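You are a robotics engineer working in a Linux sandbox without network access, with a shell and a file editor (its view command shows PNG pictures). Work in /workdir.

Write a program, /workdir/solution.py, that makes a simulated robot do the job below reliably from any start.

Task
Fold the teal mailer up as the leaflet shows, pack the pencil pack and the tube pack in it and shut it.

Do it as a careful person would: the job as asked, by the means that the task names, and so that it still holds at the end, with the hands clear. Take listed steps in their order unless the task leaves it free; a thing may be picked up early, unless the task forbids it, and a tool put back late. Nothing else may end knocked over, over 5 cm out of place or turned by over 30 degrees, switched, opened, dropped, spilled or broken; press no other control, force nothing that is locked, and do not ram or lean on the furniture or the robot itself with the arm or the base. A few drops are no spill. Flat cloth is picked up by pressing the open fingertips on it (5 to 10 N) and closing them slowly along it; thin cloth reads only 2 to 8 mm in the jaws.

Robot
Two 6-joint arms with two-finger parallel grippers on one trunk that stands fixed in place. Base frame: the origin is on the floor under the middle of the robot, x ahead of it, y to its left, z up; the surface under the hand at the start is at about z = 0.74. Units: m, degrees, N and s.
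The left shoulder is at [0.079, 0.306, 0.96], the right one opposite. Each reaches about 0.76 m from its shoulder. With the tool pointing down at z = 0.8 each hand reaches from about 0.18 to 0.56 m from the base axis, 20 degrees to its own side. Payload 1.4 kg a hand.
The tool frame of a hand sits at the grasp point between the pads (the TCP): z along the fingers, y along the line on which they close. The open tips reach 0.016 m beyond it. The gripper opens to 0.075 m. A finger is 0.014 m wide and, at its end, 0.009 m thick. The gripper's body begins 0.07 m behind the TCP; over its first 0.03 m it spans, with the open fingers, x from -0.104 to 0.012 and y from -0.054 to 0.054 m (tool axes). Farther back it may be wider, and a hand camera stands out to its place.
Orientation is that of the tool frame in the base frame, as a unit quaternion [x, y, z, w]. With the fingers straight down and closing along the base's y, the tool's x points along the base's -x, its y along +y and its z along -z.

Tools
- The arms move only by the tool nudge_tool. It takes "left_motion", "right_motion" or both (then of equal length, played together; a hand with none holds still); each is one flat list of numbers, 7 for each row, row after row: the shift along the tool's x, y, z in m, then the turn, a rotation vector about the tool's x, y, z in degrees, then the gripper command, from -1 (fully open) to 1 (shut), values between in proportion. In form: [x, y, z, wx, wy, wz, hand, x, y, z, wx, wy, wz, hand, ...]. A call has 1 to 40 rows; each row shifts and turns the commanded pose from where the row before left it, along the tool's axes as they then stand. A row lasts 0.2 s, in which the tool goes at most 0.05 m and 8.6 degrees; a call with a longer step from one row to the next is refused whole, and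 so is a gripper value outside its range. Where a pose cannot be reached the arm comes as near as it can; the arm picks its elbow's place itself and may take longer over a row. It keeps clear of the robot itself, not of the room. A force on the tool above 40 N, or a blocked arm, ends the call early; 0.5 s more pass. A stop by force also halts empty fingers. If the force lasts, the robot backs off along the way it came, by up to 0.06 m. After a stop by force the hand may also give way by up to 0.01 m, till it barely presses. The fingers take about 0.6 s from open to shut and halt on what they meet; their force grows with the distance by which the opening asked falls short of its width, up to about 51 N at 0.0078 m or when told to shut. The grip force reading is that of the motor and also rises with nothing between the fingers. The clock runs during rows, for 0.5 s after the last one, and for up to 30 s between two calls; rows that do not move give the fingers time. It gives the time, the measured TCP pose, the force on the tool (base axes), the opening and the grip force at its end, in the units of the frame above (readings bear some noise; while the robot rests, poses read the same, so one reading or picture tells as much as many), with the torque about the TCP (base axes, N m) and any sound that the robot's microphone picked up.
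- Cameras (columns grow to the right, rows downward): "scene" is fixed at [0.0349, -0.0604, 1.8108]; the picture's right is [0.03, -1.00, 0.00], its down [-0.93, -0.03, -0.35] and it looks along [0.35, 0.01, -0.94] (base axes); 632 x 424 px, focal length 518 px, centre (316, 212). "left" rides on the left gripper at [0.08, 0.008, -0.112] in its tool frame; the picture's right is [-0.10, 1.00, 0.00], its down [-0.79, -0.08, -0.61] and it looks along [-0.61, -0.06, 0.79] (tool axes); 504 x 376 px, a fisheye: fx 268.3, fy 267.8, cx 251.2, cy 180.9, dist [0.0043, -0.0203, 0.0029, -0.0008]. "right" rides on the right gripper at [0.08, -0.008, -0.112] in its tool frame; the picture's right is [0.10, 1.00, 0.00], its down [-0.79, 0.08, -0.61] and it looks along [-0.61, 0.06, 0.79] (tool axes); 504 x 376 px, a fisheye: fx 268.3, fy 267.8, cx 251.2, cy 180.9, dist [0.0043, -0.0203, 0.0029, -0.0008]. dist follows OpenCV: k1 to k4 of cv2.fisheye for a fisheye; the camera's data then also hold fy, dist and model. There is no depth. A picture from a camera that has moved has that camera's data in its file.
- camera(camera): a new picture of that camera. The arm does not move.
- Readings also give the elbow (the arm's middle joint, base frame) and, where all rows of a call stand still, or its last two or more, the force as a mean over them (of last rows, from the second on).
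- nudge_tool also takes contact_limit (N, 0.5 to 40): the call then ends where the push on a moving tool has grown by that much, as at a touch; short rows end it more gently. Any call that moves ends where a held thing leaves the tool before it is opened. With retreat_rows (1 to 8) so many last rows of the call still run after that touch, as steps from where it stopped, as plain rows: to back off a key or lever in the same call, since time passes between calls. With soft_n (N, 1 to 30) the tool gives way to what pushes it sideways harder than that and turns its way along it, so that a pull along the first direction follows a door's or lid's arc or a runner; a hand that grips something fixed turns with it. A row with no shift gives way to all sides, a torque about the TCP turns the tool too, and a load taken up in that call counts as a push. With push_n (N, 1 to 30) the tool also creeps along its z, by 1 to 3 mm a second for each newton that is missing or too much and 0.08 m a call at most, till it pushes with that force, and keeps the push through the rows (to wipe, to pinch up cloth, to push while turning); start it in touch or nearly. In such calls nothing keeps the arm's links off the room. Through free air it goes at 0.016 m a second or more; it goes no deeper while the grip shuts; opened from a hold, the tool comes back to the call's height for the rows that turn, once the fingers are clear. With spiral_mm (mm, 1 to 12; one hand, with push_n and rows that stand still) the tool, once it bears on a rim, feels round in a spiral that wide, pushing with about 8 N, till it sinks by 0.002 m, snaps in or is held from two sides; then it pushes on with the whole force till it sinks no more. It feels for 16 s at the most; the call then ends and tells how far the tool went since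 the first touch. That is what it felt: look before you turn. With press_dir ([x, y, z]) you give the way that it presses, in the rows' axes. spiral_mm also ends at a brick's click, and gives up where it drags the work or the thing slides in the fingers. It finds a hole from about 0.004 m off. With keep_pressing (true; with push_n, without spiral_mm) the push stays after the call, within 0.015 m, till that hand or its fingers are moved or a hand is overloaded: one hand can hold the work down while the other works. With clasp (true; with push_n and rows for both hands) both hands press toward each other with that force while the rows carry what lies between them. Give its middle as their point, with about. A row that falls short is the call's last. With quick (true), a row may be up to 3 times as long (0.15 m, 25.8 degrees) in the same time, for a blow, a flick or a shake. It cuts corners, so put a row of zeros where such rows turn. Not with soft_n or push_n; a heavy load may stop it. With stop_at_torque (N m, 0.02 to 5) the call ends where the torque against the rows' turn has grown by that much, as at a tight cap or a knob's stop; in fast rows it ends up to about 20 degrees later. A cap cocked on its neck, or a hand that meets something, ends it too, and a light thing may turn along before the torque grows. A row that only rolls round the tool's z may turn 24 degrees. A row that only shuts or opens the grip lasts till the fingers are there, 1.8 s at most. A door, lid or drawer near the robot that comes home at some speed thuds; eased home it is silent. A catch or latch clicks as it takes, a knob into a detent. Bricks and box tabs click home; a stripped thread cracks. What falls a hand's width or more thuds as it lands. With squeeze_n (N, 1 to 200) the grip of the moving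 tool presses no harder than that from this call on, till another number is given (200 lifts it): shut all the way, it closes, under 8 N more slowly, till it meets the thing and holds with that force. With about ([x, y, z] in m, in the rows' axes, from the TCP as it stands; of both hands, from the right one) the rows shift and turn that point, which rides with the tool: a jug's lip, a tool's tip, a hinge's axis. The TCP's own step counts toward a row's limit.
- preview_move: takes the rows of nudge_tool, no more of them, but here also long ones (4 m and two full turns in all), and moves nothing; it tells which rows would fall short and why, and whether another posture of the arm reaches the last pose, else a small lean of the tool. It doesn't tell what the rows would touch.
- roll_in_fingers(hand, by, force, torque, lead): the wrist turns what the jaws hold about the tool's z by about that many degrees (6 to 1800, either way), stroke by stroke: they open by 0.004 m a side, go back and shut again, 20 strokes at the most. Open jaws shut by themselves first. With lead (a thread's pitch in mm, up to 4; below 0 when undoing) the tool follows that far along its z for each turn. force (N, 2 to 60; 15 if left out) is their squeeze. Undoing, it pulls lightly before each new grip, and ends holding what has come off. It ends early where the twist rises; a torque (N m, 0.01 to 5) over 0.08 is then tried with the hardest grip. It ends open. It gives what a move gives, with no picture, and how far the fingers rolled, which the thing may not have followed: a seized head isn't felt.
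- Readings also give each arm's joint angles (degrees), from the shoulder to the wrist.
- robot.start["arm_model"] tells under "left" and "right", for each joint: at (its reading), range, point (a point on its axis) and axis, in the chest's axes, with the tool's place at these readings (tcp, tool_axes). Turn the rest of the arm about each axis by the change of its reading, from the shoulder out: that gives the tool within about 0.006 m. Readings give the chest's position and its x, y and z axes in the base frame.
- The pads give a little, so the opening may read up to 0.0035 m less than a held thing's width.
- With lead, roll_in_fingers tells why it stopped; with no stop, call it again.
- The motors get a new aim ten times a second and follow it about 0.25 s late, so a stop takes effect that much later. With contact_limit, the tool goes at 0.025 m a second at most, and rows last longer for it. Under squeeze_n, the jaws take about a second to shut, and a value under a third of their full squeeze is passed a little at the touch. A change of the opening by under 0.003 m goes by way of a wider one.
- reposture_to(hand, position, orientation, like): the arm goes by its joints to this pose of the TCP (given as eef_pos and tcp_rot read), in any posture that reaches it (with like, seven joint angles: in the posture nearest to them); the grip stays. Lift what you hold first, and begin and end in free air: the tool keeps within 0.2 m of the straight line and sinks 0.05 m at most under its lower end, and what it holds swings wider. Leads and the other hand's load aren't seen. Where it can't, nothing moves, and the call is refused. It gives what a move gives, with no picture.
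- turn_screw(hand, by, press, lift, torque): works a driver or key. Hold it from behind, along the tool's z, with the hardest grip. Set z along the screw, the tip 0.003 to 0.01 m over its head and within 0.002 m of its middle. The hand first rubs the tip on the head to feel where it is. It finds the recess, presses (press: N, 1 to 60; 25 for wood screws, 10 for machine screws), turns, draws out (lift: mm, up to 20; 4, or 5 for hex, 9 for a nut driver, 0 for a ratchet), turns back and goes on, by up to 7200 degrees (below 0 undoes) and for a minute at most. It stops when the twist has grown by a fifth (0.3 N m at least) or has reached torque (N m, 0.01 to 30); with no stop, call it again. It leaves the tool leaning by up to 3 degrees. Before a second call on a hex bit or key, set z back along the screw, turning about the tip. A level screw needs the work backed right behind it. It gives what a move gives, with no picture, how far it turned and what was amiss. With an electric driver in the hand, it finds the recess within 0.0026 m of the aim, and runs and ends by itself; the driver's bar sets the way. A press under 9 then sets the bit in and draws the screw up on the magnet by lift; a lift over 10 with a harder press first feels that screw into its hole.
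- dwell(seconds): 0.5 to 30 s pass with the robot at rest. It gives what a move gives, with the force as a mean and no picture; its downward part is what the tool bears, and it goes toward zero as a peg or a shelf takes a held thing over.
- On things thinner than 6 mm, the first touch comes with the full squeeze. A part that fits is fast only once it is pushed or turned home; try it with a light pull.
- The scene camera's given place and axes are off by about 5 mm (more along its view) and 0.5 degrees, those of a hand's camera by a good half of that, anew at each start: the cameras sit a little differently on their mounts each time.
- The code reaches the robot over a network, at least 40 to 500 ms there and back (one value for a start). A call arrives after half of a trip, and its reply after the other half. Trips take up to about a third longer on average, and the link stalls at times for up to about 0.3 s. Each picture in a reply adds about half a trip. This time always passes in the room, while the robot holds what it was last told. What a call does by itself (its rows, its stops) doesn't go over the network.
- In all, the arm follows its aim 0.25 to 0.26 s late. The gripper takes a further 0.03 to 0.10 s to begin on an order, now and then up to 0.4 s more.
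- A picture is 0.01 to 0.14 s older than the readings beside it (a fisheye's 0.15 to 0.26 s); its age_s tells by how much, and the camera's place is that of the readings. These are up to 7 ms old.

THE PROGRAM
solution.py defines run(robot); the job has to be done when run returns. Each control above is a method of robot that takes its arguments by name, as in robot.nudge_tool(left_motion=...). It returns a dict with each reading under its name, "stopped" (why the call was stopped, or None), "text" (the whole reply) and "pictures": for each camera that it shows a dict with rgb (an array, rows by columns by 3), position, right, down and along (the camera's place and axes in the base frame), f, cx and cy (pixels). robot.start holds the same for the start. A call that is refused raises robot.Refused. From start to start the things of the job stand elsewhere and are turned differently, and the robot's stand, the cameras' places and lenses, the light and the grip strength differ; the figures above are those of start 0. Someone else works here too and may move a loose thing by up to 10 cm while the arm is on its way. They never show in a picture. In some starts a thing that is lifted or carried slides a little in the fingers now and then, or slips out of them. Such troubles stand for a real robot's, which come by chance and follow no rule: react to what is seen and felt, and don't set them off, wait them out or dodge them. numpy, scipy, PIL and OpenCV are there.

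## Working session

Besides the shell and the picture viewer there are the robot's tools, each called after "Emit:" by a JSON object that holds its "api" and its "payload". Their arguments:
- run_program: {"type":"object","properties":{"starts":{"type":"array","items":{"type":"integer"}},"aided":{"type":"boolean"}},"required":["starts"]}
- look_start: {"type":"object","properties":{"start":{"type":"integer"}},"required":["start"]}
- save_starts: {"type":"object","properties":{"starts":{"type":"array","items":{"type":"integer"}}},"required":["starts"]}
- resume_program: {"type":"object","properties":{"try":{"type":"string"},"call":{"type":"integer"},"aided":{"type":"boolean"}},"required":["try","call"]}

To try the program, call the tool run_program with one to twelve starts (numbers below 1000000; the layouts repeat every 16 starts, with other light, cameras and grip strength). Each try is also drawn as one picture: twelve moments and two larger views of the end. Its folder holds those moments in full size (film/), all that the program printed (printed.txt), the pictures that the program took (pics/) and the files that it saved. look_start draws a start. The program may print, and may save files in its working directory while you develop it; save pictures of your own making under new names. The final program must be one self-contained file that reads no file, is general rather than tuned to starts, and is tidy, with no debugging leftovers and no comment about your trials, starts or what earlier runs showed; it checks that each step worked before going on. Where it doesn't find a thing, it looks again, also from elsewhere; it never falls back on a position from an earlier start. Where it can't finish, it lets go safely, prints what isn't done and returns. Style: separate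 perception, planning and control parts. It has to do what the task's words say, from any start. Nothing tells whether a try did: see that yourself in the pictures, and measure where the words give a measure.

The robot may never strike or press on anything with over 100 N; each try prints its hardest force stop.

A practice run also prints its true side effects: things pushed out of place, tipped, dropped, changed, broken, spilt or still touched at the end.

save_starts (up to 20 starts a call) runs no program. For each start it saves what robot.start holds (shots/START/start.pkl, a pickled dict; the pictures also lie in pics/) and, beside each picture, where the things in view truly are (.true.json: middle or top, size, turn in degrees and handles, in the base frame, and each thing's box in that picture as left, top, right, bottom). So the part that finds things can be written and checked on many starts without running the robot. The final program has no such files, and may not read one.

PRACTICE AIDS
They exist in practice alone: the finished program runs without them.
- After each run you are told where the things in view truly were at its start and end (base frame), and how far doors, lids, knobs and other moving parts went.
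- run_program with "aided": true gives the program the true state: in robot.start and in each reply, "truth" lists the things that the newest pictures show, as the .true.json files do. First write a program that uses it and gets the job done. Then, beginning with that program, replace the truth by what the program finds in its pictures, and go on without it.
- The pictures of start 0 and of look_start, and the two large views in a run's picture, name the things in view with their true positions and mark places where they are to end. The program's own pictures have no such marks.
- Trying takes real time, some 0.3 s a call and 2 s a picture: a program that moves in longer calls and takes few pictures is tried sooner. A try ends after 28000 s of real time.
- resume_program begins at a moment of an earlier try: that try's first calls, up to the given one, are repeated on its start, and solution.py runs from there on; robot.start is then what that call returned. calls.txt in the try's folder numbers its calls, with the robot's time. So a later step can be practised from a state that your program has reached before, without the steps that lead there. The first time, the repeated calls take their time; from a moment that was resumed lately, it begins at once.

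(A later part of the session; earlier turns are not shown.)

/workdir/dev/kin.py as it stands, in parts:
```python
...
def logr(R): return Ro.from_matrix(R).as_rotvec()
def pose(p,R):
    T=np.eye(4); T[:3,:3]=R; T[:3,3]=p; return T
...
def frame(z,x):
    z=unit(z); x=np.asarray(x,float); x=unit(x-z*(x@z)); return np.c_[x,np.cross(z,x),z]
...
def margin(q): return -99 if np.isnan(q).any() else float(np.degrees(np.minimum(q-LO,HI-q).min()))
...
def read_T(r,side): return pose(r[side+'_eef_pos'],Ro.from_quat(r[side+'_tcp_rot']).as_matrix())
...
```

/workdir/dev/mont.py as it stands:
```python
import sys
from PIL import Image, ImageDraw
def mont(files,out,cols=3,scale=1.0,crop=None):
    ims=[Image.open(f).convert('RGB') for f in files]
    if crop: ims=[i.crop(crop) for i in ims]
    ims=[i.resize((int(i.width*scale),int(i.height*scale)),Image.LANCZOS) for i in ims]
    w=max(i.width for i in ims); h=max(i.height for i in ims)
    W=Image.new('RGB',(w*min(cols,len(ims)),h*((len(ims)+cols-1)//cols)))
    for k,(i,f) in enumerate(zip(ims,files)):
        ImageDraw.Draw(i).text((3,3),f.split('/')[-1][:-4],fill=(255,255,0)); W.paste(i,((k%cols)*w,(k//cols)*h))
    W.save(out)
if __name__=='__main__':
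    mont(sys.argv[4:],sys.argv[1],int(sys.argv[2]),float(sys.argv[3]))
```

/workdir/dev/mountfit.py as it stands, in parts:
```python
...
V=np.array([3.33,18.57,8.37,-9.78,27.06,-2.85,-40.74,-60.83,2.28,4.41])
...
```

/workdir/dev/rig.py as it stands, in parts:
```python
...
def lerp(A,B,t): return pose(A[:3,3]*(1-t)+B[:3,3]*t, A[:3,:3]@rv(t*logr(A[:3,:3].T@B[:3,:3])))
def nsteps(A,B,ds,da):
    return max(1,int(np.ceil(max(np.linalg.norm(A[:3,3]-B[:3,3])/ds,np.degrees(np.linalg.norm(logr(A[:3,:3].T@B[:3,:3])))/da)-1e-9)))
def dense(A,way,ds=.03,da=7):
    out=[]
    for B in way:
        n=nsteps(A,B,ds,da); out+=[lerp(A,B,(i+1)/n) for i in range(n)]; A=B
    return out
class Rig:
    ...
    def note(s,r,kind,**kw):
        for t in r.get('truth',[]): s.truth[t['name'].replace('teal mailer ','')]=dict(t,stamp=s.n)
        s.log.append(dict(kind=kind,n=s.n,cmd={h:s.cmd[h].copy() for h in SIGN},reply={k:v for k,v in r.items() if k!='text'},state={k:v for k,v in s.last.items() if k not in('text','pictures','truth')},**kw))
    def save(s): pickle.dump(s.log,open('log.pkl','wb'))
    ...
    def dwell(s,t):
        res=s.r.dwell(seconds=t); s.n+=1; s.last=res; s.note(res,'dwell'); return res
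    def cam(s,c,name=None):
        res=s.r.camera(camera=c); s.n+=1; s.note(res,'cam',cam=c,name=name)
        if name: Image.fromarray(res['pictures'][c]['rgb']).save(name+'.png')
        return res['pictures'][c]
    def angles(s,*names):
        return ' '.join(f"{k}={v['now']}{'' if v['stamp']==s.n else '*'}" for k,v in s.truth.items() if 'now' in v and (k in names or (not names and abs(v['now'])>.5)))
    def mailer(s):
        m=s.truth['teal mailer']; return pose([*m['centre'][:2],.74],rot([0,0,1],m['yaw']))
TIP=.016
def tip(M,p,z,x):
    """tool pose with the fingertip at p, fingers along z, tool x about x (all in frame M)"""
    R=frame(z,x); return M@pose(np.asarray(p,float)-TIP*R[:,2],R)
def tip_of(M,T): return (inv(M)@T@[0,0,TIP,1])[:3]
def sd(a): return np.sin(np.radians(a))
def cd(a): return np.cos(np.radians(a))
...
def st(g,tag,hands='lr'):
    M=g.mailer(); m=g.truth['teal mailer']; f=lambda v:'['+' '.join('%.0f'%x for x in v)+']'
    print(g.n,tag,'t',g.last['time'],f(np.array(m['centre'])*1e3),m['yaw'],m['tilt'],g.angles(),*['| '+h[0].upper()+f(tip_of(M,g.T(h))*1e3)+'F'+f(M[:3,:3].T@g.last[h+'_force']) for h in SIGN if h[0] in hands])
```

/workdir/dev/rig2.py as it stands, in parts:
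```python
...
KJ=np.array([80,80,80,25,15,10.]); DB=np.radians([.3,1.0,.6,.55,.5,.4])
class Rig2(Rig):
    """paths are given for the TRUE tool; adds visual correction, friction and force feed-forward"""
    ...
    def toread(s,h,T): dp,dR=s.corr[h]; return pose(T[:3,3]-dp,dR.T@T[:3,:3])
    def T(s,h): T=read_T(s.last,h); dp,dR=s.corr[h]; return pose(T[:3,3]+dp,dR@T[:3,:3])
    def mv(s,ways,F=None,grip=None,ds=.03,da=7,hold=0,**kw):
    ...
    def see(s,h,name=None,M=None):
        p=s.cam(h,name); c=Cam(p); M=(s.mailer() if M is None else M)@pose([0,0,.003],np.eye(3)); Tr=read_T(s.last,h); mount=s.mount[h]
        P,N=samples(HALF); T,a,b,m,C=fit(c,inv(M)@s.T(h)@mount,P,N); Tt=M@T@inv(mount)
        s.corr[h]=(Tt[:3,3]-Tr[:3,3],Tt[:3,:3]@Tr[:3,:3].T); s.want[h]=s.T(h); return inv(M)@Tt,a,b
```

```bash
cd /workdir; cat > solution.py <<'EOF'
import sys; sys.path.insert(0,'/workdir/dev')
from rig2 import *
def run(robot):
    g=Rig2(robot)
    try:
        M=g.mailer(); V=lambda *v: M[:3,:3]@v
        zl,xl=[.6,0,-1],[0,-1,0]
        zr,xr=[0,-.05,-1],[1,0,0]
        P=lambda v,w: tip(M,[.04,v-.0075,w],zr,xr)
        g.mv({'right':[P(-.115,.05),P(-.115,.015)]},grip={'right':1}); g.see('right'); 
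        L=lambda w: tip(M,[-.02,.025,w],zl,xl)
        g.mv({'left':[L(.1),L(.02)]},grip={'left':1}); g.see('left')
        g.mv({'left':L(.007)},ds=.005); g.mv({'left':L(.007)},F={'left':V(0,0,-25)},hold=2); st(g,'press')
        g.mv({'right':P(-.112,0)},F={'right':V(0,0,-3)},ds=.005); st(g,'touch')
        g.mv({'right':P(-.1095,0)},F={'right':V(0,8,-4)},ds=.002); st(g,'push')
        g.mv({'right':P(-.1095,0),'left':L(.007)},F={'right':V(0,18,-8),'left':V(0,-10,-28)},ds=.002,hold=2); st(g,'push')
        g.cam('right','r0')
        def arc(a,r=.058): return P(-.0515-r*cd(a),r*sd(a))
        for a,f in ((8,18),(16,16),(24,12),(32,8),(40,3)):
            g.mv({'right':arc(a),'left':L(.007)},F={'right':V(0,f,-1),'left':V(0,-f/2,-28)},ds=.005); st(g,'%d'%a)
        g.mv({'right':arc(55,.04)},F={'right':V(0,1,0)},ds=.006); st(g,'55')
        g.cam('right','r60')
        g.mv({'right':[arc(30,.045),arc(10,.045),arc(3,.07)]},F={'right':V(0,0,0)},ds=.01); st(g,'down')
        if g.truth['front wall']['now']<3: return
        for top in (60,90,120,150):
            g.mv({'right':[arc(3,.05)]+[arc(a,.045) for a in range(10,top+1,10)]},ds=.01,hold=2); st(g,'to %d'%top)
            g.mv({'right':[arc(a,.045) for a in range(top,0,-10)]+[arc(3,.07)]},ds=.01); st(g,'rel')
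            g.dwell(3); st(g,'later')
        g.dwell(20); st(g,'later')
    finally: g.save()
EOF
```

```text
(no output)
```

Emit:
{"api": "run_program", "payload": {"starts": [6], "aided": true}}

```text
start 6: the program ran to its end; ended at 31 s after 18 calls; force stops 1, the hardest at 47 N; side effects: mailer is still touched; picture: runs/016_start6/film.png
truly, at the start (base frame, m): teal mailer middle [0.419, -0.023, 0.742], turned -88.0 degrees; pencil pack middle [0.596, 0.212, 0.748], turned -102.0 degrees; teal mailer inside top [0.423, -0.023, 0.743], turned -88.0 degrees; tube pack middle [0.58, -0.294, 0.748], turned -120.0 degrees; teal mailer left inner wall middle [0.414, 0.158, 0.742], turned to 0.0 degrees (shut 90.0, open 0.0); teal mailer right inner wall middle [0.424, -0.204, 0.742], turned to 0.0 degrees (shut 90.0, open 0.0); teal mailer left wall top middle [0.415, 0.127, 0.742], turned to 0.0 degrees (shut 90.0, open 0.0); teal mailer right wall top middle [0.423, -0.173, 0.742], turned to 0.0 degrees (shut 90.0, open 0.0)
truly, at the end (base frame, m): teal mailer middle [0.424, -0.028, 0.741], turned -81.0 degrees; pencil pack middle [0.596, 0.212, 0.748], turned -102.0 degrees; teal mailer inside top [0.428, -0.028, 0.743], turned -81.0 degrees; tube pack middle [0.58, -0.294, 0.748], turned -120.0 degrees; teal mailer left outer wall middle [0.406, 0.088, 0.742], turned to 0.1 degrees (shut 90.0, open 0.0); teal mailer front wall middle [0.345, -0.041, 0.742], turned to 0.1 degrees (shut 90.0, open 0.0); teal mailer left front ear middle [0.329, 0.066, 0.742], turned to 0.1 degrees (shut 90.0, open 0.0); teal mailer left wall top middle [0.401, 0.12, 0.742], turned to 0.0 degrees (shut 90.0, open 0.0); teal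 mailer right front ear middle [0.363, -0.147, 0.742], turned to 0.0 degrees (shut 90.0, open 0.0); teal mailer left back ear middle [0.486, 0.09, 0.742], turned to 0.1 degrees (shut 90.0, open 0.0); teal mailer left inner wall middle [0.396, 0.151, 0.742], turned to -0.0 degrees (shut 90.0, open 0.0); teal mailer back wall middle [0.504, -0.016, 0.742], turned to 0.0 degrees (shut 90.0, open 0.0); teal mailer right outer wall middle [0.442, -0.144, 0.742], turned to 0.0 degrees (shut 90.0, open 0.0); teal mailer left lid wing middle [0.567, 0.093, 0.742], turned to 0.0 degrees (shut 90.0, open 0.0); teal mailer right wall top middle [0.447, -0.176, 0.742], turned to -0.0 degrees (shut 90.0, open 0.0); teal mailer lid middle [0.582, -0.004, 0.742], turned to 0.0 degrees (shut 90.0, open 0.0)
truly, parts that move: teal mailer left inner wall turns from 90 (shut) to 0 (open) degrees: 0 at the start, 0 to 0 on the way, -0 at the end; teal mailer right inner wall turns from 90 (shut) to 0 (open) degrees: 0 at the start, 0 to 0 on the way, -0 at the end; teal mailer left wall top turns from 90 (shut) to 0 (open) degrees: 0 at the start, 0 to 0 on the way, 0 at the end; teal mailer right wall top turns from 90 (shut) to 0 (open) degrees: 0 at the start, 0 to 0 on the way, -0 at the end; teal mailer front wall turns from 90 (shut) to 0 (open) degrees: 0 at the start, -0.4 to 0.1 on the way, 0.1 at the end; teal mailer right front ear turns from 90 (shut) to 0 (open) degrees: -0 at the start, -0 to -0 on the way, 0 at the end; teal mailer right outer wall turns from 90 (shut) to 0 (open) degrees: -0 at the start, -0 to 0.3 on the way, 0 at the end; teal mailer left front ear turns from 90 (shut) to 0 (open) degrees: -0 at the start, -0 to 0.1 on the way, 0.1 at the end
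   SHORT left  row 17 (row 17: the arm would meet the other arm; short by 0.014 m and 1.0 degrees)
   SHORT left  row 1 (row 1: the arm would meet the other arm; short by 0.014 m and 1.0 degrees)
6 press t 12.3 [419 -23 741] -88.0 0  | L[-56 -10 -3]F[-12 -0 34] | R[38 -129 11]F[-1 -1 -0]
7 touch t 13.7 [419 -23 741] -88.0 0  | L[-56 -10 -3]F[-13 -1 33] | R[44 -132 -1]F[0 -3 8]
8 push t 14.7 [419 -23 741] -88.0 0  | L[-56 -10 -3]F[-11 0 33] | R[45 -123 -1]F[-1 -6 7]
   SHORT left  row 1 (row 1: the arm would meet the other arm; short by 0.006 m and 1.0 degrees)
   stopped: stopped in row 2 (left hand): the arm was blocked (hand on something outside); the commanded pose is now the measured one
9 push t 16.0 [419 -25 741] -87.0 0  | L[-56 -15 8]F[0 0 4] | R[45 -120 0]F[0 -1 0]
   stopped: stopped in row 11 (left hand): the arm was blocked (hand on something outside); the commanded pose is now the measured one
11 8 t 18.9 [427 -27 742] -82.0 0  | L[-56 -23 9]F[-0 1 -0] | R[42 -121 13]F[-0 -0 0]
   SHORT left  row 13 (row 13: the arm would meet the other arm; short by 0.004 m and 0.0 degrees)
12 16 t 22.1 [427 -26 741] -82.0 0  | L[-59 -29 -5]F[-8 2 34] | R[16 -46 39]F[-0 -0 -1]
   SHORT left  row 1 (row 1: the arm would meet the other arm; short by 0.042 m and 7.0 degrees)
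   SHORT right row 1 (row 1: the arm would meet the other arm; short by 0.023 m and 4.0 degrees)
13 24 t 22.9 [427 -26 741] -82.0 0  | L[-59 -29 -5]F[-8 3 34] | R[16 -46 39]F[-0 1 -0]
   stopped: stopped in row 2 (left hand): the force on the tool passed its limit at 47 N (the readings are from after the stop); the commanded pose is now the mea
14 32 t 23.9 [424 -28 742] -81.0 0  | L[-57 -28 10]F[-1 -0 1] | R[14 -43 39]F[1 1 -1]
15 40 t 27.2 [424 -28 741] -81.0 0  | L[-60 -29 -2]F[-7 -1 35] | R[21 -98 36]F[1 -0 0]
16 55 t 28.6 [424 -28 741] -81.0 0  | L[-60 -29 -2]F[-5 -1 34] | R[26 -85 32]F[0 -1 1]
18 down t 30.9 [424 -28 741] -81.0 0  | L[-59 -30 -2]F[-6 -0 34] | R[19 -137 3]F[-1 1 -1]
```

```bash
cd /workdir; cat > dev/rig3.py <<'EOF'
from rig2 import *
class W:
    """waypoint: true tool pose T, world force F exerted at tool point at, opening in m"""
    def __init__(s,T,F=(0,0,0),at=(0,0,TIP),op=None): s.T=T; s.F=np.array(F,float); s.at=np.array(at,float); s.op=op
    def mix(s,o,t): return W(lerp(s.T,o.T,t),s.F*(1-t)+o.F*t,s.at*(1-t)+o.at*t,o.op if s.op is None or o.op is None else s.op*(1-t)+o.op*t)
class Rig3(Rig2):
    def __init__(s,robot):
        super().__init__(robot); s.w={h:W(s.cmd[h].copy(),op=.075) for h in SIGN}
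    def see(s,h,name=None,M=None):
        r=super().see(h,name,M); s.w[h].T=s.T(h); return r
    def run(s,ways,ds=.03,da=7,dF=8,hold=0,**kw):
        rows={}
        for h,way in ways.items():
            way=way if isinstance(way,list) else [way]; P=[]; a=s.w[h]
            for b in way:
                b=b if isinstance(b,W) else W(b)
                if b.op is None: b.op=a.op
                n=max(nsteps(a.T,b.T,ds,da),int(np.ceil(np.linalg.norm(a.F-b.F)/dF))); P+=[a.mix(b,(i+1)/n) for i in range(n)]; a=b
            P+=[P[-1]]*hold; q0=ik(h,s.toread(h,s.w[h].T)); out=[]; prev=s.cmd[h]
            for w in P:
                Tr=s.toread(h,w.T); q=ik(h,Tr)
                if margin(q)<0: print('   LIMIT',h,np.degrees(q)); raise SystemExit
                s.b[h]=np.clip(s.b[h]+(q-q0)/np.radians(.1),-1,1); q0=q
                C=fk(h,q+DB*s.b[h]+jac(h,q).T@np.r_[w.F,np.cross(Tr[:3,:3]@w.at,w.F)]/KJ)
                out+=[(T,float(np.clip(1-w.op/.0375,-1,1))) for T in dense(prev,[C],.049,8.5)]; prev=C
            rows[h]=out; s.w[h]=P[-1]
        n=max(len(p) for p in rows.values())
        for a in range(0,n,40):
            args={}
            for h,p in rows.items():
                out=[]
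                for B,gr in (p+[p[-1]]*(n-len(p)))[a:a+40]:
                    D=inv(s.cmd[h])@B; out+=[*D[:3,3],*np.degrees(logr(D[:3,:3])),gr]; s.cmd[h]=B
                args[h+'_motion']=[round(float(v),6) for v in out]
            res=s.r.nudge_tool(**args,**kw); s.n+=1; s.last=res; s.note(res,'nudge',kw=kw)
            short=[(k[:5],res[k]) for k in res if 'out of reach' in k]
            if res['stopped'] or short:
                print('   STOP',res['stopped'],short)
                for h in SIGN:
                    if res['stopped'] or any(k.strip()==h[:5] for k,_ in short): s.cmd[h]=read_T(res,h); s.w[h]=W(s.T(h),op=s.w[h].op)
                break
        return res
def at(M,p,R,pt,F=(0,0,0),op=None):
    """tool with rotation R (in M) and tool point pt at p (in M); force F in M"""
    return W(M@pose(np.asarray(p,float)-R@pt,R),M[:3,:3]@np.asarray(F,float),pt,op)
def st(g,tag,hands='lr'):
    M=g.mailer(); m=g.truth['teal mailer']; f=lambda v:'['+' '.join('%.0f'%x for x in v)+']'
    print(g.n,tag,'t',g.last['time'],f(np.array(m['centre'])*1e3),m['yaw'],m['tilt'],g.angles(),*['| '+h[0].upper()+f(tip_of(M,g.T(h))*1e3)+'z'+f(np.degrees(np.arcsin((M[:3,:3].T@g.T(h)[:3,2])[:2])))+'F'+f(M[:3,:3].T@g.last[h+'_force'])+' %.1fmm %.0fN'%(g.last[h+'_gripper_width']*1e3,g.last[h+'_gripper_force']) for h in SIGN if h[0] in hands])
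EOF
cat > solution.py <<'EOF'
import sys; sys.path.insert(0,'/workdir/dev')
from rig3 import *
def run(robot):
    g=Rig3(robot); h='right'
    try:
        M=g.mailer()
        def P(a,w,N=0,d=.072,op=None,u=.1435):
            R=frame([sd(a),0,-cd(a)],[0,-1,0]); sg=np.sign((R[:,1])[0])
            return at(M,[u-.008,-.025,w],R,np.array([0,-sg*(d/2+.008),TIP]),[0,0,-N],d if op is None else op)
        g.run({h:[P(-3,.1),P(-3,.02)]}); g.see(h,'a'); st(g,'over','r')
        g.run({h:P(-3,.008)},ds=.005); g.see(h,'b'); st(g,'near','r')
        g.run({h:[P(-3,.003,3),P(-3,.003,25)]},ds=.003); st(g,'press','r')
        g.run({h:P(-3,.003,25,.066,0)},squeeze_n=14,hold=3); st(g,'squeeze','r'); g.cam(h,'c')
        for a in (5,12,20,30,40,50):
            g.run({h:P(a,.003,25,.066,0)},da=3); st(g,'%d'%a,'r')
        g.cam(h,'d')
        g.run({h:P(50,.003,25,.066,.075)},hold=3); st(g,'open','r')
        g.dwell(5); st(g,'later','r')
    finally: g.save()
EOF
```

```text
(no output)
```

Emit:
{"api": "run_program", "payload": {"starts": [6], "aided": true}}

```text
start 6: the program ran to its end; ended at 25 s after 16 calls; force stops 0; side effects: mailer right roll is still touched; mailer right inner is still touched; picture: runs/017_start6/film.png
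truly, at the start (base frame, m): teal mailer middle [0.419, -0.023, 0.742], turned -88.0 degrees; pencil pack middle [0.596, 0.212, 0.748], turned -102.0 degrees; teal mailer inside top [0.423, -0.023, 0.743], turned -88.0 degrees; tube pack middle [0.58, -0.294, 0.748], turned -120.0 degrees; teal mailer left inner wall middle [0.414, 0.158, 0.742], turned to 0.0 degrees (shut 90.0, open 0.0); teal mailer right inner wall middle [0.424, -0.204, 0.742], turned to 0.0 degrees (shut 90.0, open 0.0); teal mailer left wall top middle [0.415, 0.127, 0.742], turned to 0.0 degrees (shut 90.0, open 0.0); teal mailer right wall top middle [0.423, -0.173, 0.742], turned to 0.0 degrees (shut 90.0, open 0.0)
truly, at the end (base frame, m): teal mailer middle [0.419, -0.026, 0.742], turned -89.0 degrees; pencil pack middle [0.596, 0.212, 0.748], turned -102.0 degrees; teal mailer inside top [0.423, -0.026, 0.743], turned -89.0 degrees; tube pack middle [0.58, -0.294, 0.748], turned -120.0 degrees; teal mailer right inner wall middle [0.423, -0.204, 0.753], turned to 26.0 degrees (shut 90.0, open 0.0); teal mailer right wall top middle [0.422, -0.175, 0.741], turned to -1.4 degrees (shut 90.0, open 0.0); teal mailer right outer wall middle [0.422, -0.143, 0.742], turned to -0.1 degrees (shut 90.0, open 0.0); teal mailer right front ear middle [0.342, -0.135, 0.742], turned to 0.0 degrees (shut 90.0, open 0.0); teal mailer right back ear middle [0.5, -0.131, 0.742], turned to -0.0 degrees (shut 90.0, open 0.0); teal mailer front wall middle [0.339, -0.027, 0.742], turned to 0.1 degrees (shut 90.0, open 0.0); teal mailer back wall middle [0.5, -0.024, 0.742], turned to -0.1 degrees (shut 90.0, open 0.0); teal mailer right lid wing middle [0.581, -0.12, 0.742], turned to 0.0 degrees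 (shut 90.0, open 0.0); teal mailer lid middle [0.578, -0.022, 0.742], turned to -0.0 degrees (shut 90.0, open 0.0); teal mailer left front ear middle [0.338, 0.08, 0.742], turned to 0.0 degrees (shut 90.0, open 0.0); teal mailer left outer wall middle [0.417, 0.092, 0.742], turned to 0.0 degrees (shut 90.0, open 0.0); teal mailer left back ear middle [0.496, 0.083, 0.742], turned to 0.0 degrees (shut 90.0, open 0.0)
truly, parts that move: teal mailer left inner wall turns from 90 (shut) to 0 (open) degrees: 0 at the start, 0 to 0 on the way, 0 at the end; teal mailer right inner wall turns from 90 (shut) to 0 (open) degrees: 0 at the start, -0.1 to 57.5 on the way, 26 at the end; teal mailer left wall top turns from 90 (shut) to 0 (open) degrees: 0 at the start, 0 to 0 on the way, 0 at the end; teal mailer right wall top turns from 90 (shut) to 0 (open) degrees: 0 at the start, -1.4 to 12.2 on the way, -1.4 at the end; teal mailer right outer wall turns from 90 (shut) to 0 (open) degrees: -0 at the start, -0.2 to -0 on the way, -0.1 at the end; teal mailer right front ear turns from 90 (shut) to 0 (open) degrees: -0 at the start, -0 to -0 on the way, 0 at the end; teal mailer right back ear turns from 90 (shut) to 0 (open) degrees: -0 at the start, -0 to -0 on the way, -0 at the end; teal mailer front wall turns from 90 (shut) to 0 (open) degrees: 0 at the start, 0 to 0.1 on the way, 0.1 at the end
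2 over t 4.0 [419 -23 742] -88.0 0  | R[177 -26 19]z[-4 3]F[-1 -0 0] 72.0mm 0N
4 near t 5.5 [419 -23 742] -88.0 0  | R[178 -26 5]z[-3 -0]F[0 -2 2] 71.9mm 0N
5 press t 7.4 [419 -23 742] -88.0 0  | R[182 -27 3]z[-1 -0]F[-5 1 28] 71.1mm 0N
6 squeeze t 8.8 [419 -26 742] -88.0 0 right wall top=1.1 | R[179 -27 3]z[-1 -1]F[-1 -0 25] 64.6mm 12N
8 5 t 10.2 [419 -26 742] -88.0 0 right inner wall=3.5 right wall top=4.1 | R[177 -27 7]z[5 -1]F[2 2 27] 64.3mm 10N
9 12 t 11.4 [419 -26 742] -88.0 0 right inner wall=8.2 right wall top=7.7 | R[176 -26 12]z[12 -1]F[2 1 26] 63.9mm 8N
10 20 t 12.6 [419 -26 742] -88.0 0 right inner wall=14.3 right wall top=12.2 | R[174 -26 19]z[21 -0]F[1 1 24] 62.9mm 12N
11 30 t 14.5 [419 -26 742] -88.0 0 right inner wall=28.9 right wall top=11.4 | R[171 -25 27]z[32 -0]F[-2 3 24] 61.1mm 9N
12 40 t 16.0 [419 -26 742] -89.0 0 right inner wall=46.5 right wall top=5.9 | R[169 -21 34]z[43 1]F[-1 4 19] 54.0mm 6N
13 50 t 17.9 [419 -26 742] -89.0 0 right inner wall=57.5 | R[168 -20 37]z[54 2]F[-1 4 18] 46.1mm 15N
15 open t 19.7 [419 -26 742] -89.0 0 right inner wall=26.0 right wall top=-1.4 | R[174 -19 47]z[57 3]F[-0 5 22] 73.1mm 0N
16 later t 25.3 [419 -26 742] -89.0 0 right inner wall=26.0 right wall top=-1.4 | R[174 -19 47]z[57 3]F[-0 4 21] 73.4mm 0N
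```

```bash
cd /workdir; python3 dev/mont.py tmp/m.png 2 1.3 runs/017_start6/{a,b,c,d}.png
```

```text
(no output)
```

View /workdir/tmp/m.png

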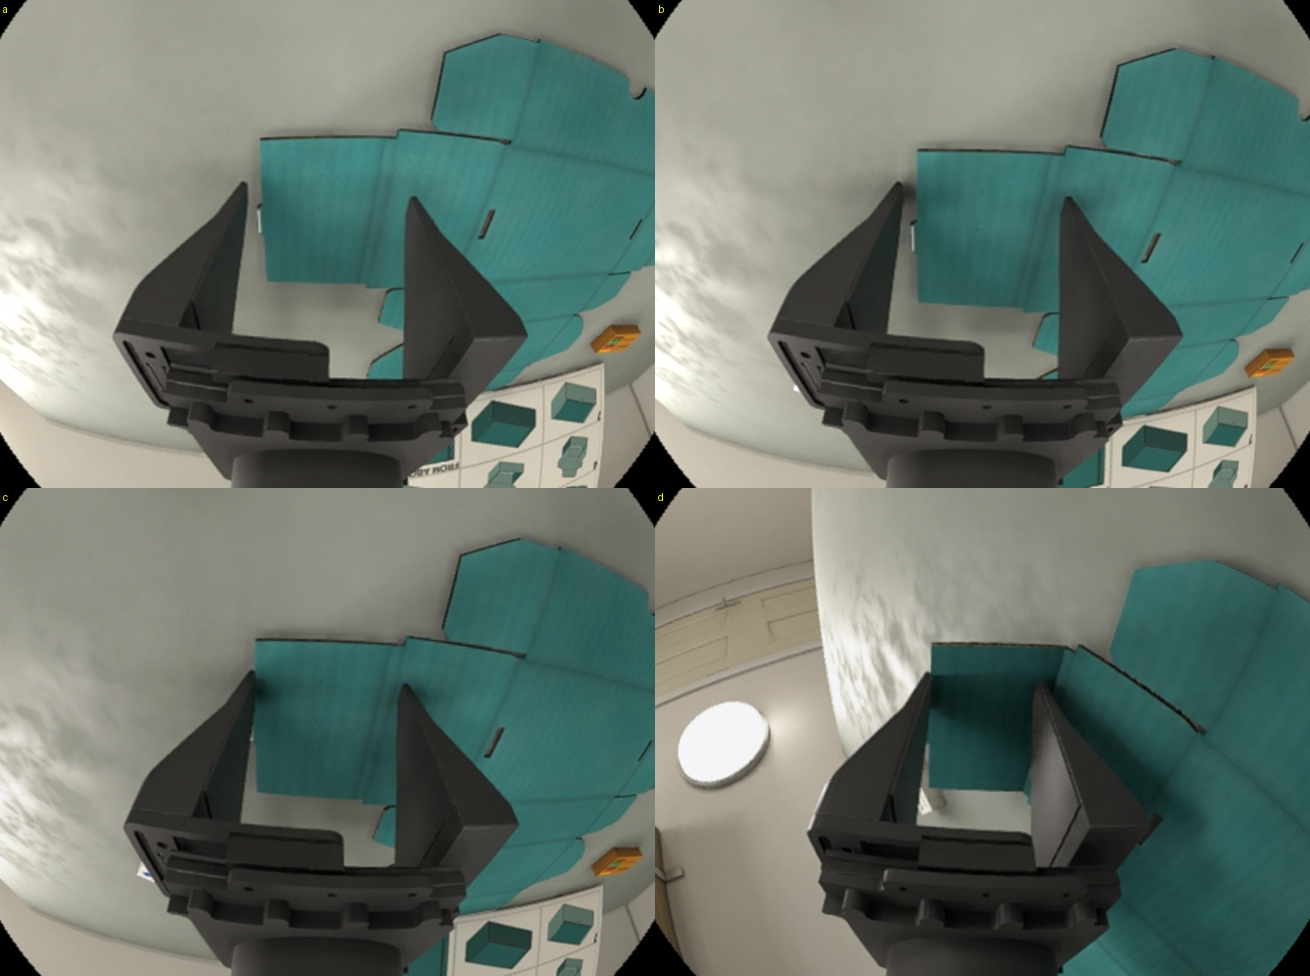

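```bash
cd /workdir
cat > solution.py <<'EOF'
import sys; sys.path.insert(0,'/workdir/dev')
from rig3 import *
def run(robot):
    g=Rig3(robot); h='right'
    try:
        M=g.mailer()
        def P(a,w,N=0,d=.072,op=None,u=.1435):
            R=frame([sd(a),0,-cd(a)],[0,-1,0]); sg=np.sign((R[:,1])[0])
            return at(M,[u-.008,-.025,w],R,np.array([0,-sg*(d/2+.008),TIP]),[0,0,-N],d if op is None else op)
        L=lambda w,N=0: at(M,[.0,.0,w],frame([.8,0,-1],[0,-1,0]),np.array([0,0,TIP]),[0,0,-N],0)
        g.run({h:[P(-3,.1),P(-3,.012)]}); g.see(h); st(g,'over','r')
        g.run({h:[P(-3,.003,3),P(-3,.003,25)]},ds=.003); st(g,'press','r')
        g.run({h:P(-3,.003,25,.066,0)},squeeze_n=14,hold=3); st(g,'squeeze','r')
        g.run({h:P(35,.003,25,.066,0)},da=3); st(g,'35','r')
        g.run({h:[P(35,.003,15,.066,.075)]*4+[P(35,.003,0,.066,.075),P(35,.05,0,.066,.075),P(0,.08,0,.066,.075)]},squeeze_n=200); st(g,'open','r')
        g.dwell(10); st(g,'later','r'); M=g.mailer()
        R=frame([-.3,0,-1],[0,-1,0])
        def arc(a,r=.04,c=.15): return at(M,[c+r*cd(a),-.025,r*sd(a)],R,np.array([0,0,TIP]),op=0)
        g.run({'left':[L(.1),L(.02),L(.003),L(.003,15)],h:[arc(45,.12),arc(5,.08)]}); st(g,'hold')
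        for top in (50,70,90,110,130,150,170):
            g.run({h:[arc(4,.06)]+[arc(a) for a in range(10,top+1,10)]},ds=.015,hold=1); st(g,'to %d'%top,'r')
            g.run({h:[arc(a) for a in range(top,0,-20)]+[arc(4,.07)]},ds=.02); st(g,'rel','r')
        g.dwell(20); st(g,'later'); g.cam(h,'e')
    finally: g.save()
EOF
```

```text
(no output)
```

Emit:
{"api": "run_program", "payload": {"starts": [6], "aided": true}}

```text
start 6: the program ran to its end; ended at 90 s after 24 calls; force stops 0; side effects: mailer is still touched; picture: runs/018_start6/film.png
truly, at the start (base frame, m): teal mailer middle [0.419, -0.023, 0.742], turned -88.0 degrees; pencil pack middle [0.596, 0.212, 0.748], turned -102.0 degrees; teal mailer inside top [0.423, -0.023, 0.743], turned -88.0 degrees; tube pack middle [0.58, -0.294, 0.748], turned -120.0 degrees; teal mailer left inner wall middle [0.414, 0.158, 0.742], turned to 0.0 degrees (shut 90.0, open 0.0); teal mailer right inner wall middle [0.424, -0.204, 0.742], turned to 0.0 degrees (shut 90.0, open 0.0); teal mailer left wall top middle [0.415, 0.127, 0.742], turned to 0.0 degrees (shut 90.0, open 0.0); teal mailer right wall top middle [0.423, -0.173, 0.742], turned to 0.0 degrees (shut 90.0, open 0.0)
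truly, at the end (base frame, m): teal mailer middle [0.413, -0.013, 0.741], turned -87.0 degrees; pencil pack middle [0.596, 0.212, 0.748], turned -102.0 degrees; teal mailer inside top [0.417, -0.013, 0.743], turned -87.0 degrees; tube pack middle [0.58, -0.294, 0.748], turned -120.0 degrees; teal mailer right inner wall middle [0.42, -0.167, 0.77], turned to 85.1 degrees (shut 90.0, open 0.0); teal mailer right wall top middle [0.42, -0.163, 0.742], turned to 2.5 degrees (shut 90.0, open 0.0); teal mailer front wall middle [0.333, -0.017, 0.742], turned to 0.1 degrees (shut 90.0, open 0.0); teal mailer back wall middle [0.494, -0.009, 0.741], turned to 0.0 degrees (shut 90.0, open 0.0); teal mailer left outer wall middle [0.407, 0.104, 0.742], turned to 0.0 degrees (shut 90.0, open 0.0); teal mailer right outer wall middle [0.419, -0.13, 0.741], turned to 0.0 degrees (shut 90.0, open 0.0); teal mailer left front ear middle [0.329, 0.09, 0.742], turned to 0.1 degrees (shut 90.0, open 0.0); teal mailer left back ear middle [0.487, 0.098, 0.742], turned to 0.0 degrees (shut 90.0, open 0.0); teal mailer right front ear middle [0.339, -0.124, 0.742], turned to 0.0 degrees (shut 90.0, open 0.0); teal mailer left wall top middle [0.406, 0.137, 0.742], turned to 0.0 degrees (shut 90.0, open 0.0); teal mailer right back ear middle [0.497, -0.117, 0.742], turned to 0.3 degrees (shut 90.0, open 0.0); teal mailer lid middle [0.572, -0.005, 0.742], turned to -0.0 degrees (shut 90.0, open 0.0)
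truly, parts that move: teal mailer left inner wall turns from 90 (shut) to 0 (open) degrees: 0 at the start, 0 to 0 on the way, 0 at the end; teal mailer right inner wall turns from 90 (shut) to 0 (open) degrees: 0 at the start, -0.1 to 154.6 on the way, 85.1 at the end; teal mailer left wall top turns from 90 (shut) to 0 (open) degrees: 0 at the start, 0 to 0 on the way, 0 at the end; teal mailer right wall top turns from 90 (shut) to 0 (open) degrees: 0 at the start, -1.3 to 15.3 on the way, 2.5 at the end; teal mailer right outer wall turns from 90 (shut) to 0 (open) degrees: -0 at the start, -0.2 to 8.1 on the way, 0 at the end; teal mailer right front ear turns from 90 (shut) to 0 (open) degrees: -0 at the start, -0 to -0 on the way, 0 at the end; teal mailer right back ear turns from 90 (shut) to 0 (open) degrees: -0 at the start, -0 to 0.4 on the way, 0.3 at the end; teal mailer front wall turns from 90 (shut) to 0 (open) degrees: 0 at the start, 0 to 0.1 on the way, 0.1 at the end
3mm 12N
5 35 t 10.9 [418 -26 742] -88.0 0 right inner wall=39.2 right wall top=8.5 | R[168 -27 31]z[37 -0]F[-1 2 23] 60.7mm 8N
6 open t 14.4 [413 -13 742] -87.0 0 right inner wall=11.6 right wall top=-0.6 | R[187 -24 81]z[0 0]F[-1 0 -0] 74.9mm 0N
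7 later t 25.0 [413 -13 742] -87.0 0 right inner wall=11.6 right wall top=-0.6 | R[187 -24 81]z[-0 0]F[-1 1 1] 74.9mm 0N
8 hold t 30.2 [413 -13 741] -87.0 0 right inner wall=11.6 right wall top=-0.6 | L[-1 -4 1]z[39 -1]F[-4 -2 17] 0.0mm 39N | R[231 -28 7]z[-17 -0]F[0 1 1] 0.0mm 37N
9 to 50 t 32.6 [413 -13 741] -87.0 0 right inner wall=35.3 right wall top=7.2 | R[197 -28 33]z[-13 -0]F[6 -1 2] 0.0mm 37N
10 rel t 34.2 [413 -13 741] -87.0 0 right inner wall=12.1 right wall top=-0.7 | R[220 -29 4]z[-16 -1]F[-1 -2 1] 0.0mm 37N
11 to 70 t 36.8 [413 -13 741] -87.0 0 right inner wall=52.7 right wall top=10.1 | R[182 -26 44]z[-13 -0]F[5 -1 5] 0.0mm 38N
12 rel t 38.6 [413 -13 741] -87.0 0 right inner wall=17.5 right wall top=-1.3 | R[223 -28 4]z[-15 -1]F[-1 -0 1] 0.0mm 37N
13 to 90 t 41.6 [413 -13 741] -87.0 0 right inner wall=66.4 right wall top=12.9 right outer wall=6.8 | R[161 -25 39]z[-15 0]F[3 -1 -1] 0.0mm 37N
14 rel t 43.5 [413 -13 741] -87.0 0 right inner wall=31.3 right wall top=1.2 | R[216 -29 5]z[-17 -1]F[-1 -3 2] 0.0mm 38N
15 to 110 t 47.0 [413 -13 741] -87.0 0 right inner wall=102.5 right wall top=12.1 right outer wall=8.1 | R[143 -26 37]z[-16 -0]F[2 -1 1] 0.0mm 38N
16 rel t 49.1 [413 -13 741] -87.0 0 right inner wall=39.1 right wall top=-1.3 | R[218 -27 4]z[-16 -1]F[1 -2 -0] 0.0mm 38N
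17 to 130 t 53.0 [413 -13 741] -87.0 0 right inner wall=128.4 right wall top=10.1 right outer wall=7.9 | R[134 -25 28]z[-15 -0]F[4 -1 1] 0.0mm 38N
18 rel t 55.4 [413 -13 741] -87.0 0 right inner wall=50.4 right wall top=-1.2 | R[220 -27 5]z[-16 -1]F[0 -2 0] 0.0mm 38N
19 to 150 t 59.6 [413 -13 741] -87.0 0 right inner wall=150.9 right wall top=8.5 right outer wall=2.2 | R[120 -25 18]z[-16 -0]F[2 -1 1] 0.0mm 38N
20 rel t 62.2 [413 -13 741] -87.0 0 right inner wall=78.1 right wall top=1.4 | R[216 -28 4]z[-17 -1]F[-1 -2 2] 0.0mm 37N
21 to 170 t 66.8 [413 -13 741] -87.0 0 right inner wall=154.6 right wall top=15.3 | R[116 -24 13]z[-16 -0]F[4 0 4] 0.0mm 38N
22 rel t 69.7 [413 -13 741] -87.0 0 right inner wall=85.1 right wall top=2.5 | R[218 -27 4]z[-17 -1]F[-0 -2 0] 0.0mm 38N
23 later t 90.3 [413 -13 741] -87.0 0 right inner wall=85.1 right wall top=2.5 | L[0 -4 1]z[40 -1]F[-2 -0 16] 0.0mm 39N | R[219 -27 5]z[-17 -1]F[-1 -2 1] 0.0mm 38N
```

```bash
cd /workdir
cat > tmp/r.py <<'EOF'
import sys; sys.path.insert(0,'/workdir/dev')
from rig3 import *
for cx in (.36,.42):
  M=pose([cx,0,.74],rot([0,0,1],-90))
  for name,p,out in (('front',[.04,-.05,0],[0,-1,0]),('back',[.04,.05,0],[0,1,0]),('tuck',[.03,.2,0],[0,1,0]),('rside',[.088,0,0],[1,0,0]),('rear',[.085,-.08,0],[1,0,0]),('rwing',[.077,.17,0],[1,0,0])):
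    out=np.array(out,float); ax=np.cross(out,[0,0,1])
    for h in SIGN:
      for sg in (1,-1):
        row=[]
        for a in range(-75,76,15):
            R=frame(out*sd(a)-np.array([0,0,cd(a)]),sg*ax); T=at(M,p,R,np.array([0,0,TIP])).T
            m=margin(ik(h,T)); row.append('%4.0f'%m if m>0 else '   .')
        print(cx,name.ljust(6),h[0],'cam',(sg*ax).astype(int),''.join(row))
EOF
python3 tmp/r.py
```

```text
0.36 front  l cam [-1  0  0]   16  31  46  60  54  39  22   .   .   .   .
0.36 front  l cam [1 0 0]    .   .   .   .   .   .   .   .   .   .   .
0.36 front  r cam [-1  0  0]    .   .   .   .   .   .   .   .   1   .   .
0.36 front  r cam [1 0 0]   18  32  47  53  62  51  34  14   .   .   .
0.36 back   l cam [1 0 0]    .   .   .   .   .   .   .   .   .   .   4
0.36 back   l cam [-1  0  0]    .   .   .   .   .  22  46  64  50  37  26
0.36 back   r cam [1 0 0]    .   .   .   .  13  38  59  66  53  41  19
0.36 back   r cam [-1  0  0]    .   .   .   .   0   .   .   .   .   .   .
0.36 tuck   l cam [1 0 0]    .   .   .   .   .   .   .   .   .   5  15
0.36 tuck   l cam [-1  0  0]    .   .   .   .   .   .   .  36  49  48  41
0.36 tuck   r cam [1 0 0]    .   .   .   .   .   .  16  54  58  52  31
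0.36 tuck   r cam [-1  0  0]    .   .   .   .   .   .   2   2   5  10  16
0.36 rside  l cam [ 0 -1  0]    .   .   .   .   .  22  49  66  54  42  28
0.36 rside  l cam [0 1 0]    .   .   .   .   .   .   .   .   .   .   8
0.36 rside  r cam [ 0 -1  0]   14  29  45  60  62  49  34  16   .   .   .
0.36 rside  r cam [0 1 0]    .   .   .   .   .   .   .   .   0   .   .
0.36 rear   l cam [ 0 -1  0]    .   .   .   .   9  38  61  65  54  41   9
0.36 rear   l cam [0 1 0]    .   .   .   .   7   3   1   1   2   7   .
0.36 rear   r cam [ 0 -1  0]   15  30  36  40  48  58  43  25   5   .   .
0.36 rear   r cam [0 1 0]    .   .   .   .   .   .   .   2   8   .   .
0.36 rwing  l cam [ 0 -1  0]    .   .   .   .   .   .   .   .   .  34  24
0.36 rwing  l cam [0 1 0]    .   .   .   .   .   .   .   .   .   .   .
0.36 rwing  r cam [ 0 -1  0]   14  29  43  33   .   .   .   .   .   .   .
0.36 rwing  r cam [0 1 0]    .   .   .   .   .   .   .   .   .   .   .
0.42 front  l cam [-1  0  0]   22  34  48  62  50  31   .   .   .   .   .
0.42 front  l cam [1 0 0]    .   .   .   .   .   .   .   .   .   .   .
0.42 front  r cam [-1  0  0]    .   .   .   .   .   .   .   3   .   .   .
0.42 front  r cam [1 0 0]   21  37  51  61  63  44  23   .   .   .   .
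0.42 back   l cam [1 0 0]    .   .   .   .   .   .   .   .   .   .  10
0.42 back   l cam [-1  0  0]    .   .   .   .   .   .  35  57  53  42  32
0.42 back   r cam [1 0 0]    .   .   .   .   .  26  52  68  57  46  20
0.42 back   r cam [-1  0  0]    .   .   .   .   3   0   .   .   .   5   1
0.42 tuck   l cam [1 0 0]    .   .   .   .   .   .   .   0   3   8  17
0.42 tuck   l cam [-1  0  0]    .   .   .   .   .   .   .   .  33  40  34
0.42 tuck   r cam [1 0 0]    .   .   .   .   .   .   .  26  48  48  39
0.42 tuck   r cam [-1  0  0]    .   .   .   .   .   .   .   5   8  12  19
0.42 rside  l cam [ 0 -1  0]    .   .   .   .   .   .  34  56  51  39  29
0.42 rside  l cam [0 1 0]    .   .   .   .   .   .   .   .   .   .   7
0.42 rside  r cam [ 0 -1  0]   14  29  44  59  52  40  25   1   .   .   .
0.42 rside  r cam [0 1 0]    .   .   .   .   .   .   .   .   .   .   .
0.42 rear   l cam [ 0 -1  0]    .   .   .   .   .  28  52  66  54  43  24
0.42 rear   l cam [0 1 0]    .   .   .   .   0   .   .   .   .   1   3
0.42 rear   r cam [ 0 -1  0]   14  29  45  56  63  52  37  19   .   .   .
0.42 rear   r cam [0 1 0]    .   .   .   .   .   .   .   .   2   .   .
0.42 rwing  l cam [ 0 -1  0]    .   .   .   .   .   .   .   .   .   .   .
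0.42 rwing  l cam [0 1 0]    .   .   .   .   .   .   .   .   .   .   .
0.42 rwing  r cam [ 0 -1  0]    .   .   .   .   .   .   .   .   .   .   .
0.42 rwing  r cam [0 1 0]    .   .   .   .   .   .   .   .   .   .   .
```

```bash
cd /workdir; cat >> dev/rig3.py <<'EOF'
def hand_R(out,cam,a,b=0):
    """closing axis along `out`, camera on side `cam`; a: fingers tilt toward out; b: fingers tilt away from the camera side"""
    out=np.array(out,float); cam=np.array(cam,float); up=np.array([0,0,1.])
    R=frame(-up*cd(b)-cam*sd(b),cam); return rot(np.cross(out,up),a)@R
def pinch(g,h,M,p,out,cam,b,amax,length,d=.074,N=25,S=14,look=True):
    out=np.array(out,float); p=np.array(p,float)
    def P(a,w,N=0,dd=d,op=None):
        R=hand_R(out,cam,a,b); sg=np.sign(hand_R(out,cam,0,b)[:,1]@out)
        return at(M,p-out*.008+[0,0,w],R,np.array([.007*np.sign(b),-sg*(dd/2+.008),TIP]),[0,0,-N],dd if op is None else op)
    g.run({h:[P(-3,.08),P(-3,.012)]})
    if look: g.see(h); 
    g.run({h:[P(-3,.003,3),P(-3,.003,N)]},ds=.003); st(g,'press',h[0])
    g.run({h:P(-3,.003,N,length,0)},squeeze_n=S,hold=3); st(g,'squeeze',h[0])
    g.run({h:P(amax,.003,N,length,0)},da=3); st(g,'lift',h[0])
    g.run({h:[P(amax,.003,N,length,.075)]*3+[P(amax,.003,N*.5,.075),P(amax,.003,0,.075),P(amax,.05,0,.075),P(0,.08,0,.075)]},squeeze_n=200); st(g,'open',h[0])
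EOF
cat > solution.py <<'EOF'
import sys; sys.path.insert(0,'/workdir/dev')
from rig3 import *
def run(robot):
    g=Rig3(robot); h='right'
    try:
        M=g.mailer()
        pinch(g,h,M,[.04,-.0435,0],[0,-1,0],[1,0,0],25,38,.066)
        M=g.mailer()
        L=lambda w,N=0: at(M,[-.065,.03,w],frame([.7,.2,-1],[0,-1,0]),np.array([0,0,TIP]),[0,0,-N],0)
        R=hand_R([0,-1,0],[1,0,0],-17,20)
        def arc(a,r=.045,c=-.0515): return at(M,[.06,c-r*cd(a),r*sd(a)],R,np.array([.007,0,TIP]),op=0)
        g.run({'left':[L(.1),L(.02),L(.003),L(.003,15)],h:[arc(45,.12),arc(5,.08)]}); st(g,'hold')
        g.run({h:[arc(2,.07),arc(3,.05),arc(20)]},ds=.01); st(g,'under','r')
        lo=20
        for top,wait in ((90,0),(90,10),(90,0),(125,0),(150,0),(175,0),(175,10),(175,0)):
            g.run({h:[arc(a) for a in range(lo,top+1,5)]},ds=.015,hold=1); st(g,'to %d'%top,'r')
            if wait: g.dwell(wait); st(g,'held','r')
            lo=int(top*.5)//5*5-15
            g.run({h:[arc(a) for a in range(top,lo,-10)]+[arc(lo,.05),arc(lo,.075)]},ds=.02); st(g,'rel','r')
            lo-=10
            g.run({h:[arc(lo,.075),arc(lo)]},ds=.02)
        g.run({h:arc(40,.08)}); g.dwell(20); st(g,'later'); g.cam(h,'e')
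    finally: g.save()
EOF
```

```text
(no output)
```

Emit:
{"api": "run_program", "payload": {"starts": [6], "aided": true}}

```text
start 6: the program ran to its end; ended at 12 s after 5 calls; force stops 0; side effects: mailer is still touched; mailer front is still touched; picture: runs/019_start6/film.png
truly, at the start (base frame, m): teal mailer middle [0.419, -0.023, 0.742], turned -88.0 degrees; pencil pack middle [0.596, 0.212, 0.748], turned -102.0 degrees; teal mailer inside top [0.423, -0.023, 0.743], turned -88.0 degrees; tube pack middle [0.58, -0.294, 0.748], turned -120.0 degrees; teal mailer left inner wall middle [0.414, 0.158, 0.742], turned to 0.0 degrees (shut 90.0, open 0.0); teal mailer right inner wall middle [0.424, -0.204, 0.742], turned to 0.0 degrees (shut 90.0, open 0.0); teal mailer left wall top middle [0.415, 0.127, 0.742], turned to 0.0 degrees (shut 90.0, open 0.0); teal mailer right wall top middle [0.423, -0.173, 0.742], turned to 0.0 degrees (shut 90.0, open 0.0)
truly, at the end (base frame, m): teal mailer middle [0.418, -0.023, 0.741], turned -89.0 degrees; pencil pack middle [0.596, 0.212, 0.748], turned -102.0 degrees; teal mailer inside top [0.422, -0.023, 0.743], turned -89.0 degrees; tube pack middle [0.58, -0.294, 0.748], turned -120.0 degrees; teal mailer front wall middle [0.346, -0.024, 0.761], turned to 43.5 degrees (shut 90.0, open 0.0); teal mailer right front ear middle [0.35, -0.132, 0.76], turned to 0.1 degrees (shut 90.0, open 0.0); teal mailer right outer wall middle [0.421, -0.14, 0.742], turned to 0.3 degrees (shut 90.0, open 0.0); teal mailer right wall top middle [0.422, -0.172, 0.742], turned to -0.0 degrees (shut 90.0, open 0.0); teal mailer left front ear middle [0.344, 0.083, 0.76], turned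 to 0.0 degrees (shut 90.0, open 0.0); teal mailer back wall middle [0.499, -0.021, 0.742], turned to -0.0 degrees (shut 90.0, open 0.0); teal mailer right inner wall middle [0.423, -0.204, 0.742], turned to -0.0 degrees (shut 90.0, open 0.0); teal mailer right back ear middle [0.5, -0.128, 0.742], turned to 0.0 degrees (shut 90.0, open 0.0); teal mailer left outer wall middle [0.415, 0.095, 0.742], turned to 0.0 degrees (shut 90.0, open 0.0); teal mailer left wall top middle [0.415, 0.127, 0.742], turned to -0.0 degrees (shut 90.0, open 0.0); teal mailer left back ear middle [0.495, 0.087, 0.742], turned to 0.1 degrees (shut 90.0, open 0.0); teal mailer lid middle [0.578, -0.019, 0.742], turned to -0.0 degrees (shut 90.0, open 0.0)
truly, parts that move: teal mailer left inner wall turns from 90 (shut) to 0 (open) degrees: 0 at the start, 0 to 0 on the way, -0 at the end; teal mailer right inner wall turns from 90 (shut) to 0 (open) degrees: 0 at the start, 0 to 0 on the way, -0 at the end; teal mailer left wall top turns from 90 (shut) to 0 (open) degrees: 0 at the start, 0 to 0 on the way, -0 at the end; teal mailer right wall top turns from 90 (shut) to 0 (open) degrees: 0 at the start, 0 to 0 on the way, -0 at the end; teal mailer front wall turns from 90 (shut) to 0 (open) degrees: 0 at the start, 0 to 43.5 on the way, 43.5 at the end; teal mailer right front ear turns from 90 (shut) to 0 (open) degrees: -0 at the start, -0 to 0.1 on the way, 0.1 at the end; teal mailer right outer wall turns from 90 (shut) to 0 (open) degrees: -0 at the start, -0 to 0.3 on the way, 0.3 at the end; teal mailer left front ear turns from 90 (shut) to 0 (open) degrees: -0 at the start, -0 to -0 on the way, 0 at the end
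3 press t 7.3 [419 -23 741] -88.0 0  | R[41 -92 1]z[-23 1]F[4 -7 34] 74.7mm 0N
4 squeeze t 8.7 [418 -23 742] -89.0 0  | R[43 -84 1]z[-24 1]F[5 -5 32] 59.2mm 0N
5 lift t 12.1 [418 -23 741] -89.0 0 front wall=43.5 | R[38 -72 32]z[-24 -37]F[1 1 22] 51.9mm 10N
   LIMIT right [ 27.5908  61.6028  56.2372  88.744   53.0122 -65.1365]
```

```bash
cd /workdir; sed -i 's/P(amax,.05,0,.075),P(0,.08,0,.075)\]/P(amax-5,.025,0,.075),P(0,.08,0,.075)]/' dev/rig3.py; sed -i 's/25,38,.066)/30,35,.066,N=20)/' solution.py
```

```text
(no output)
```

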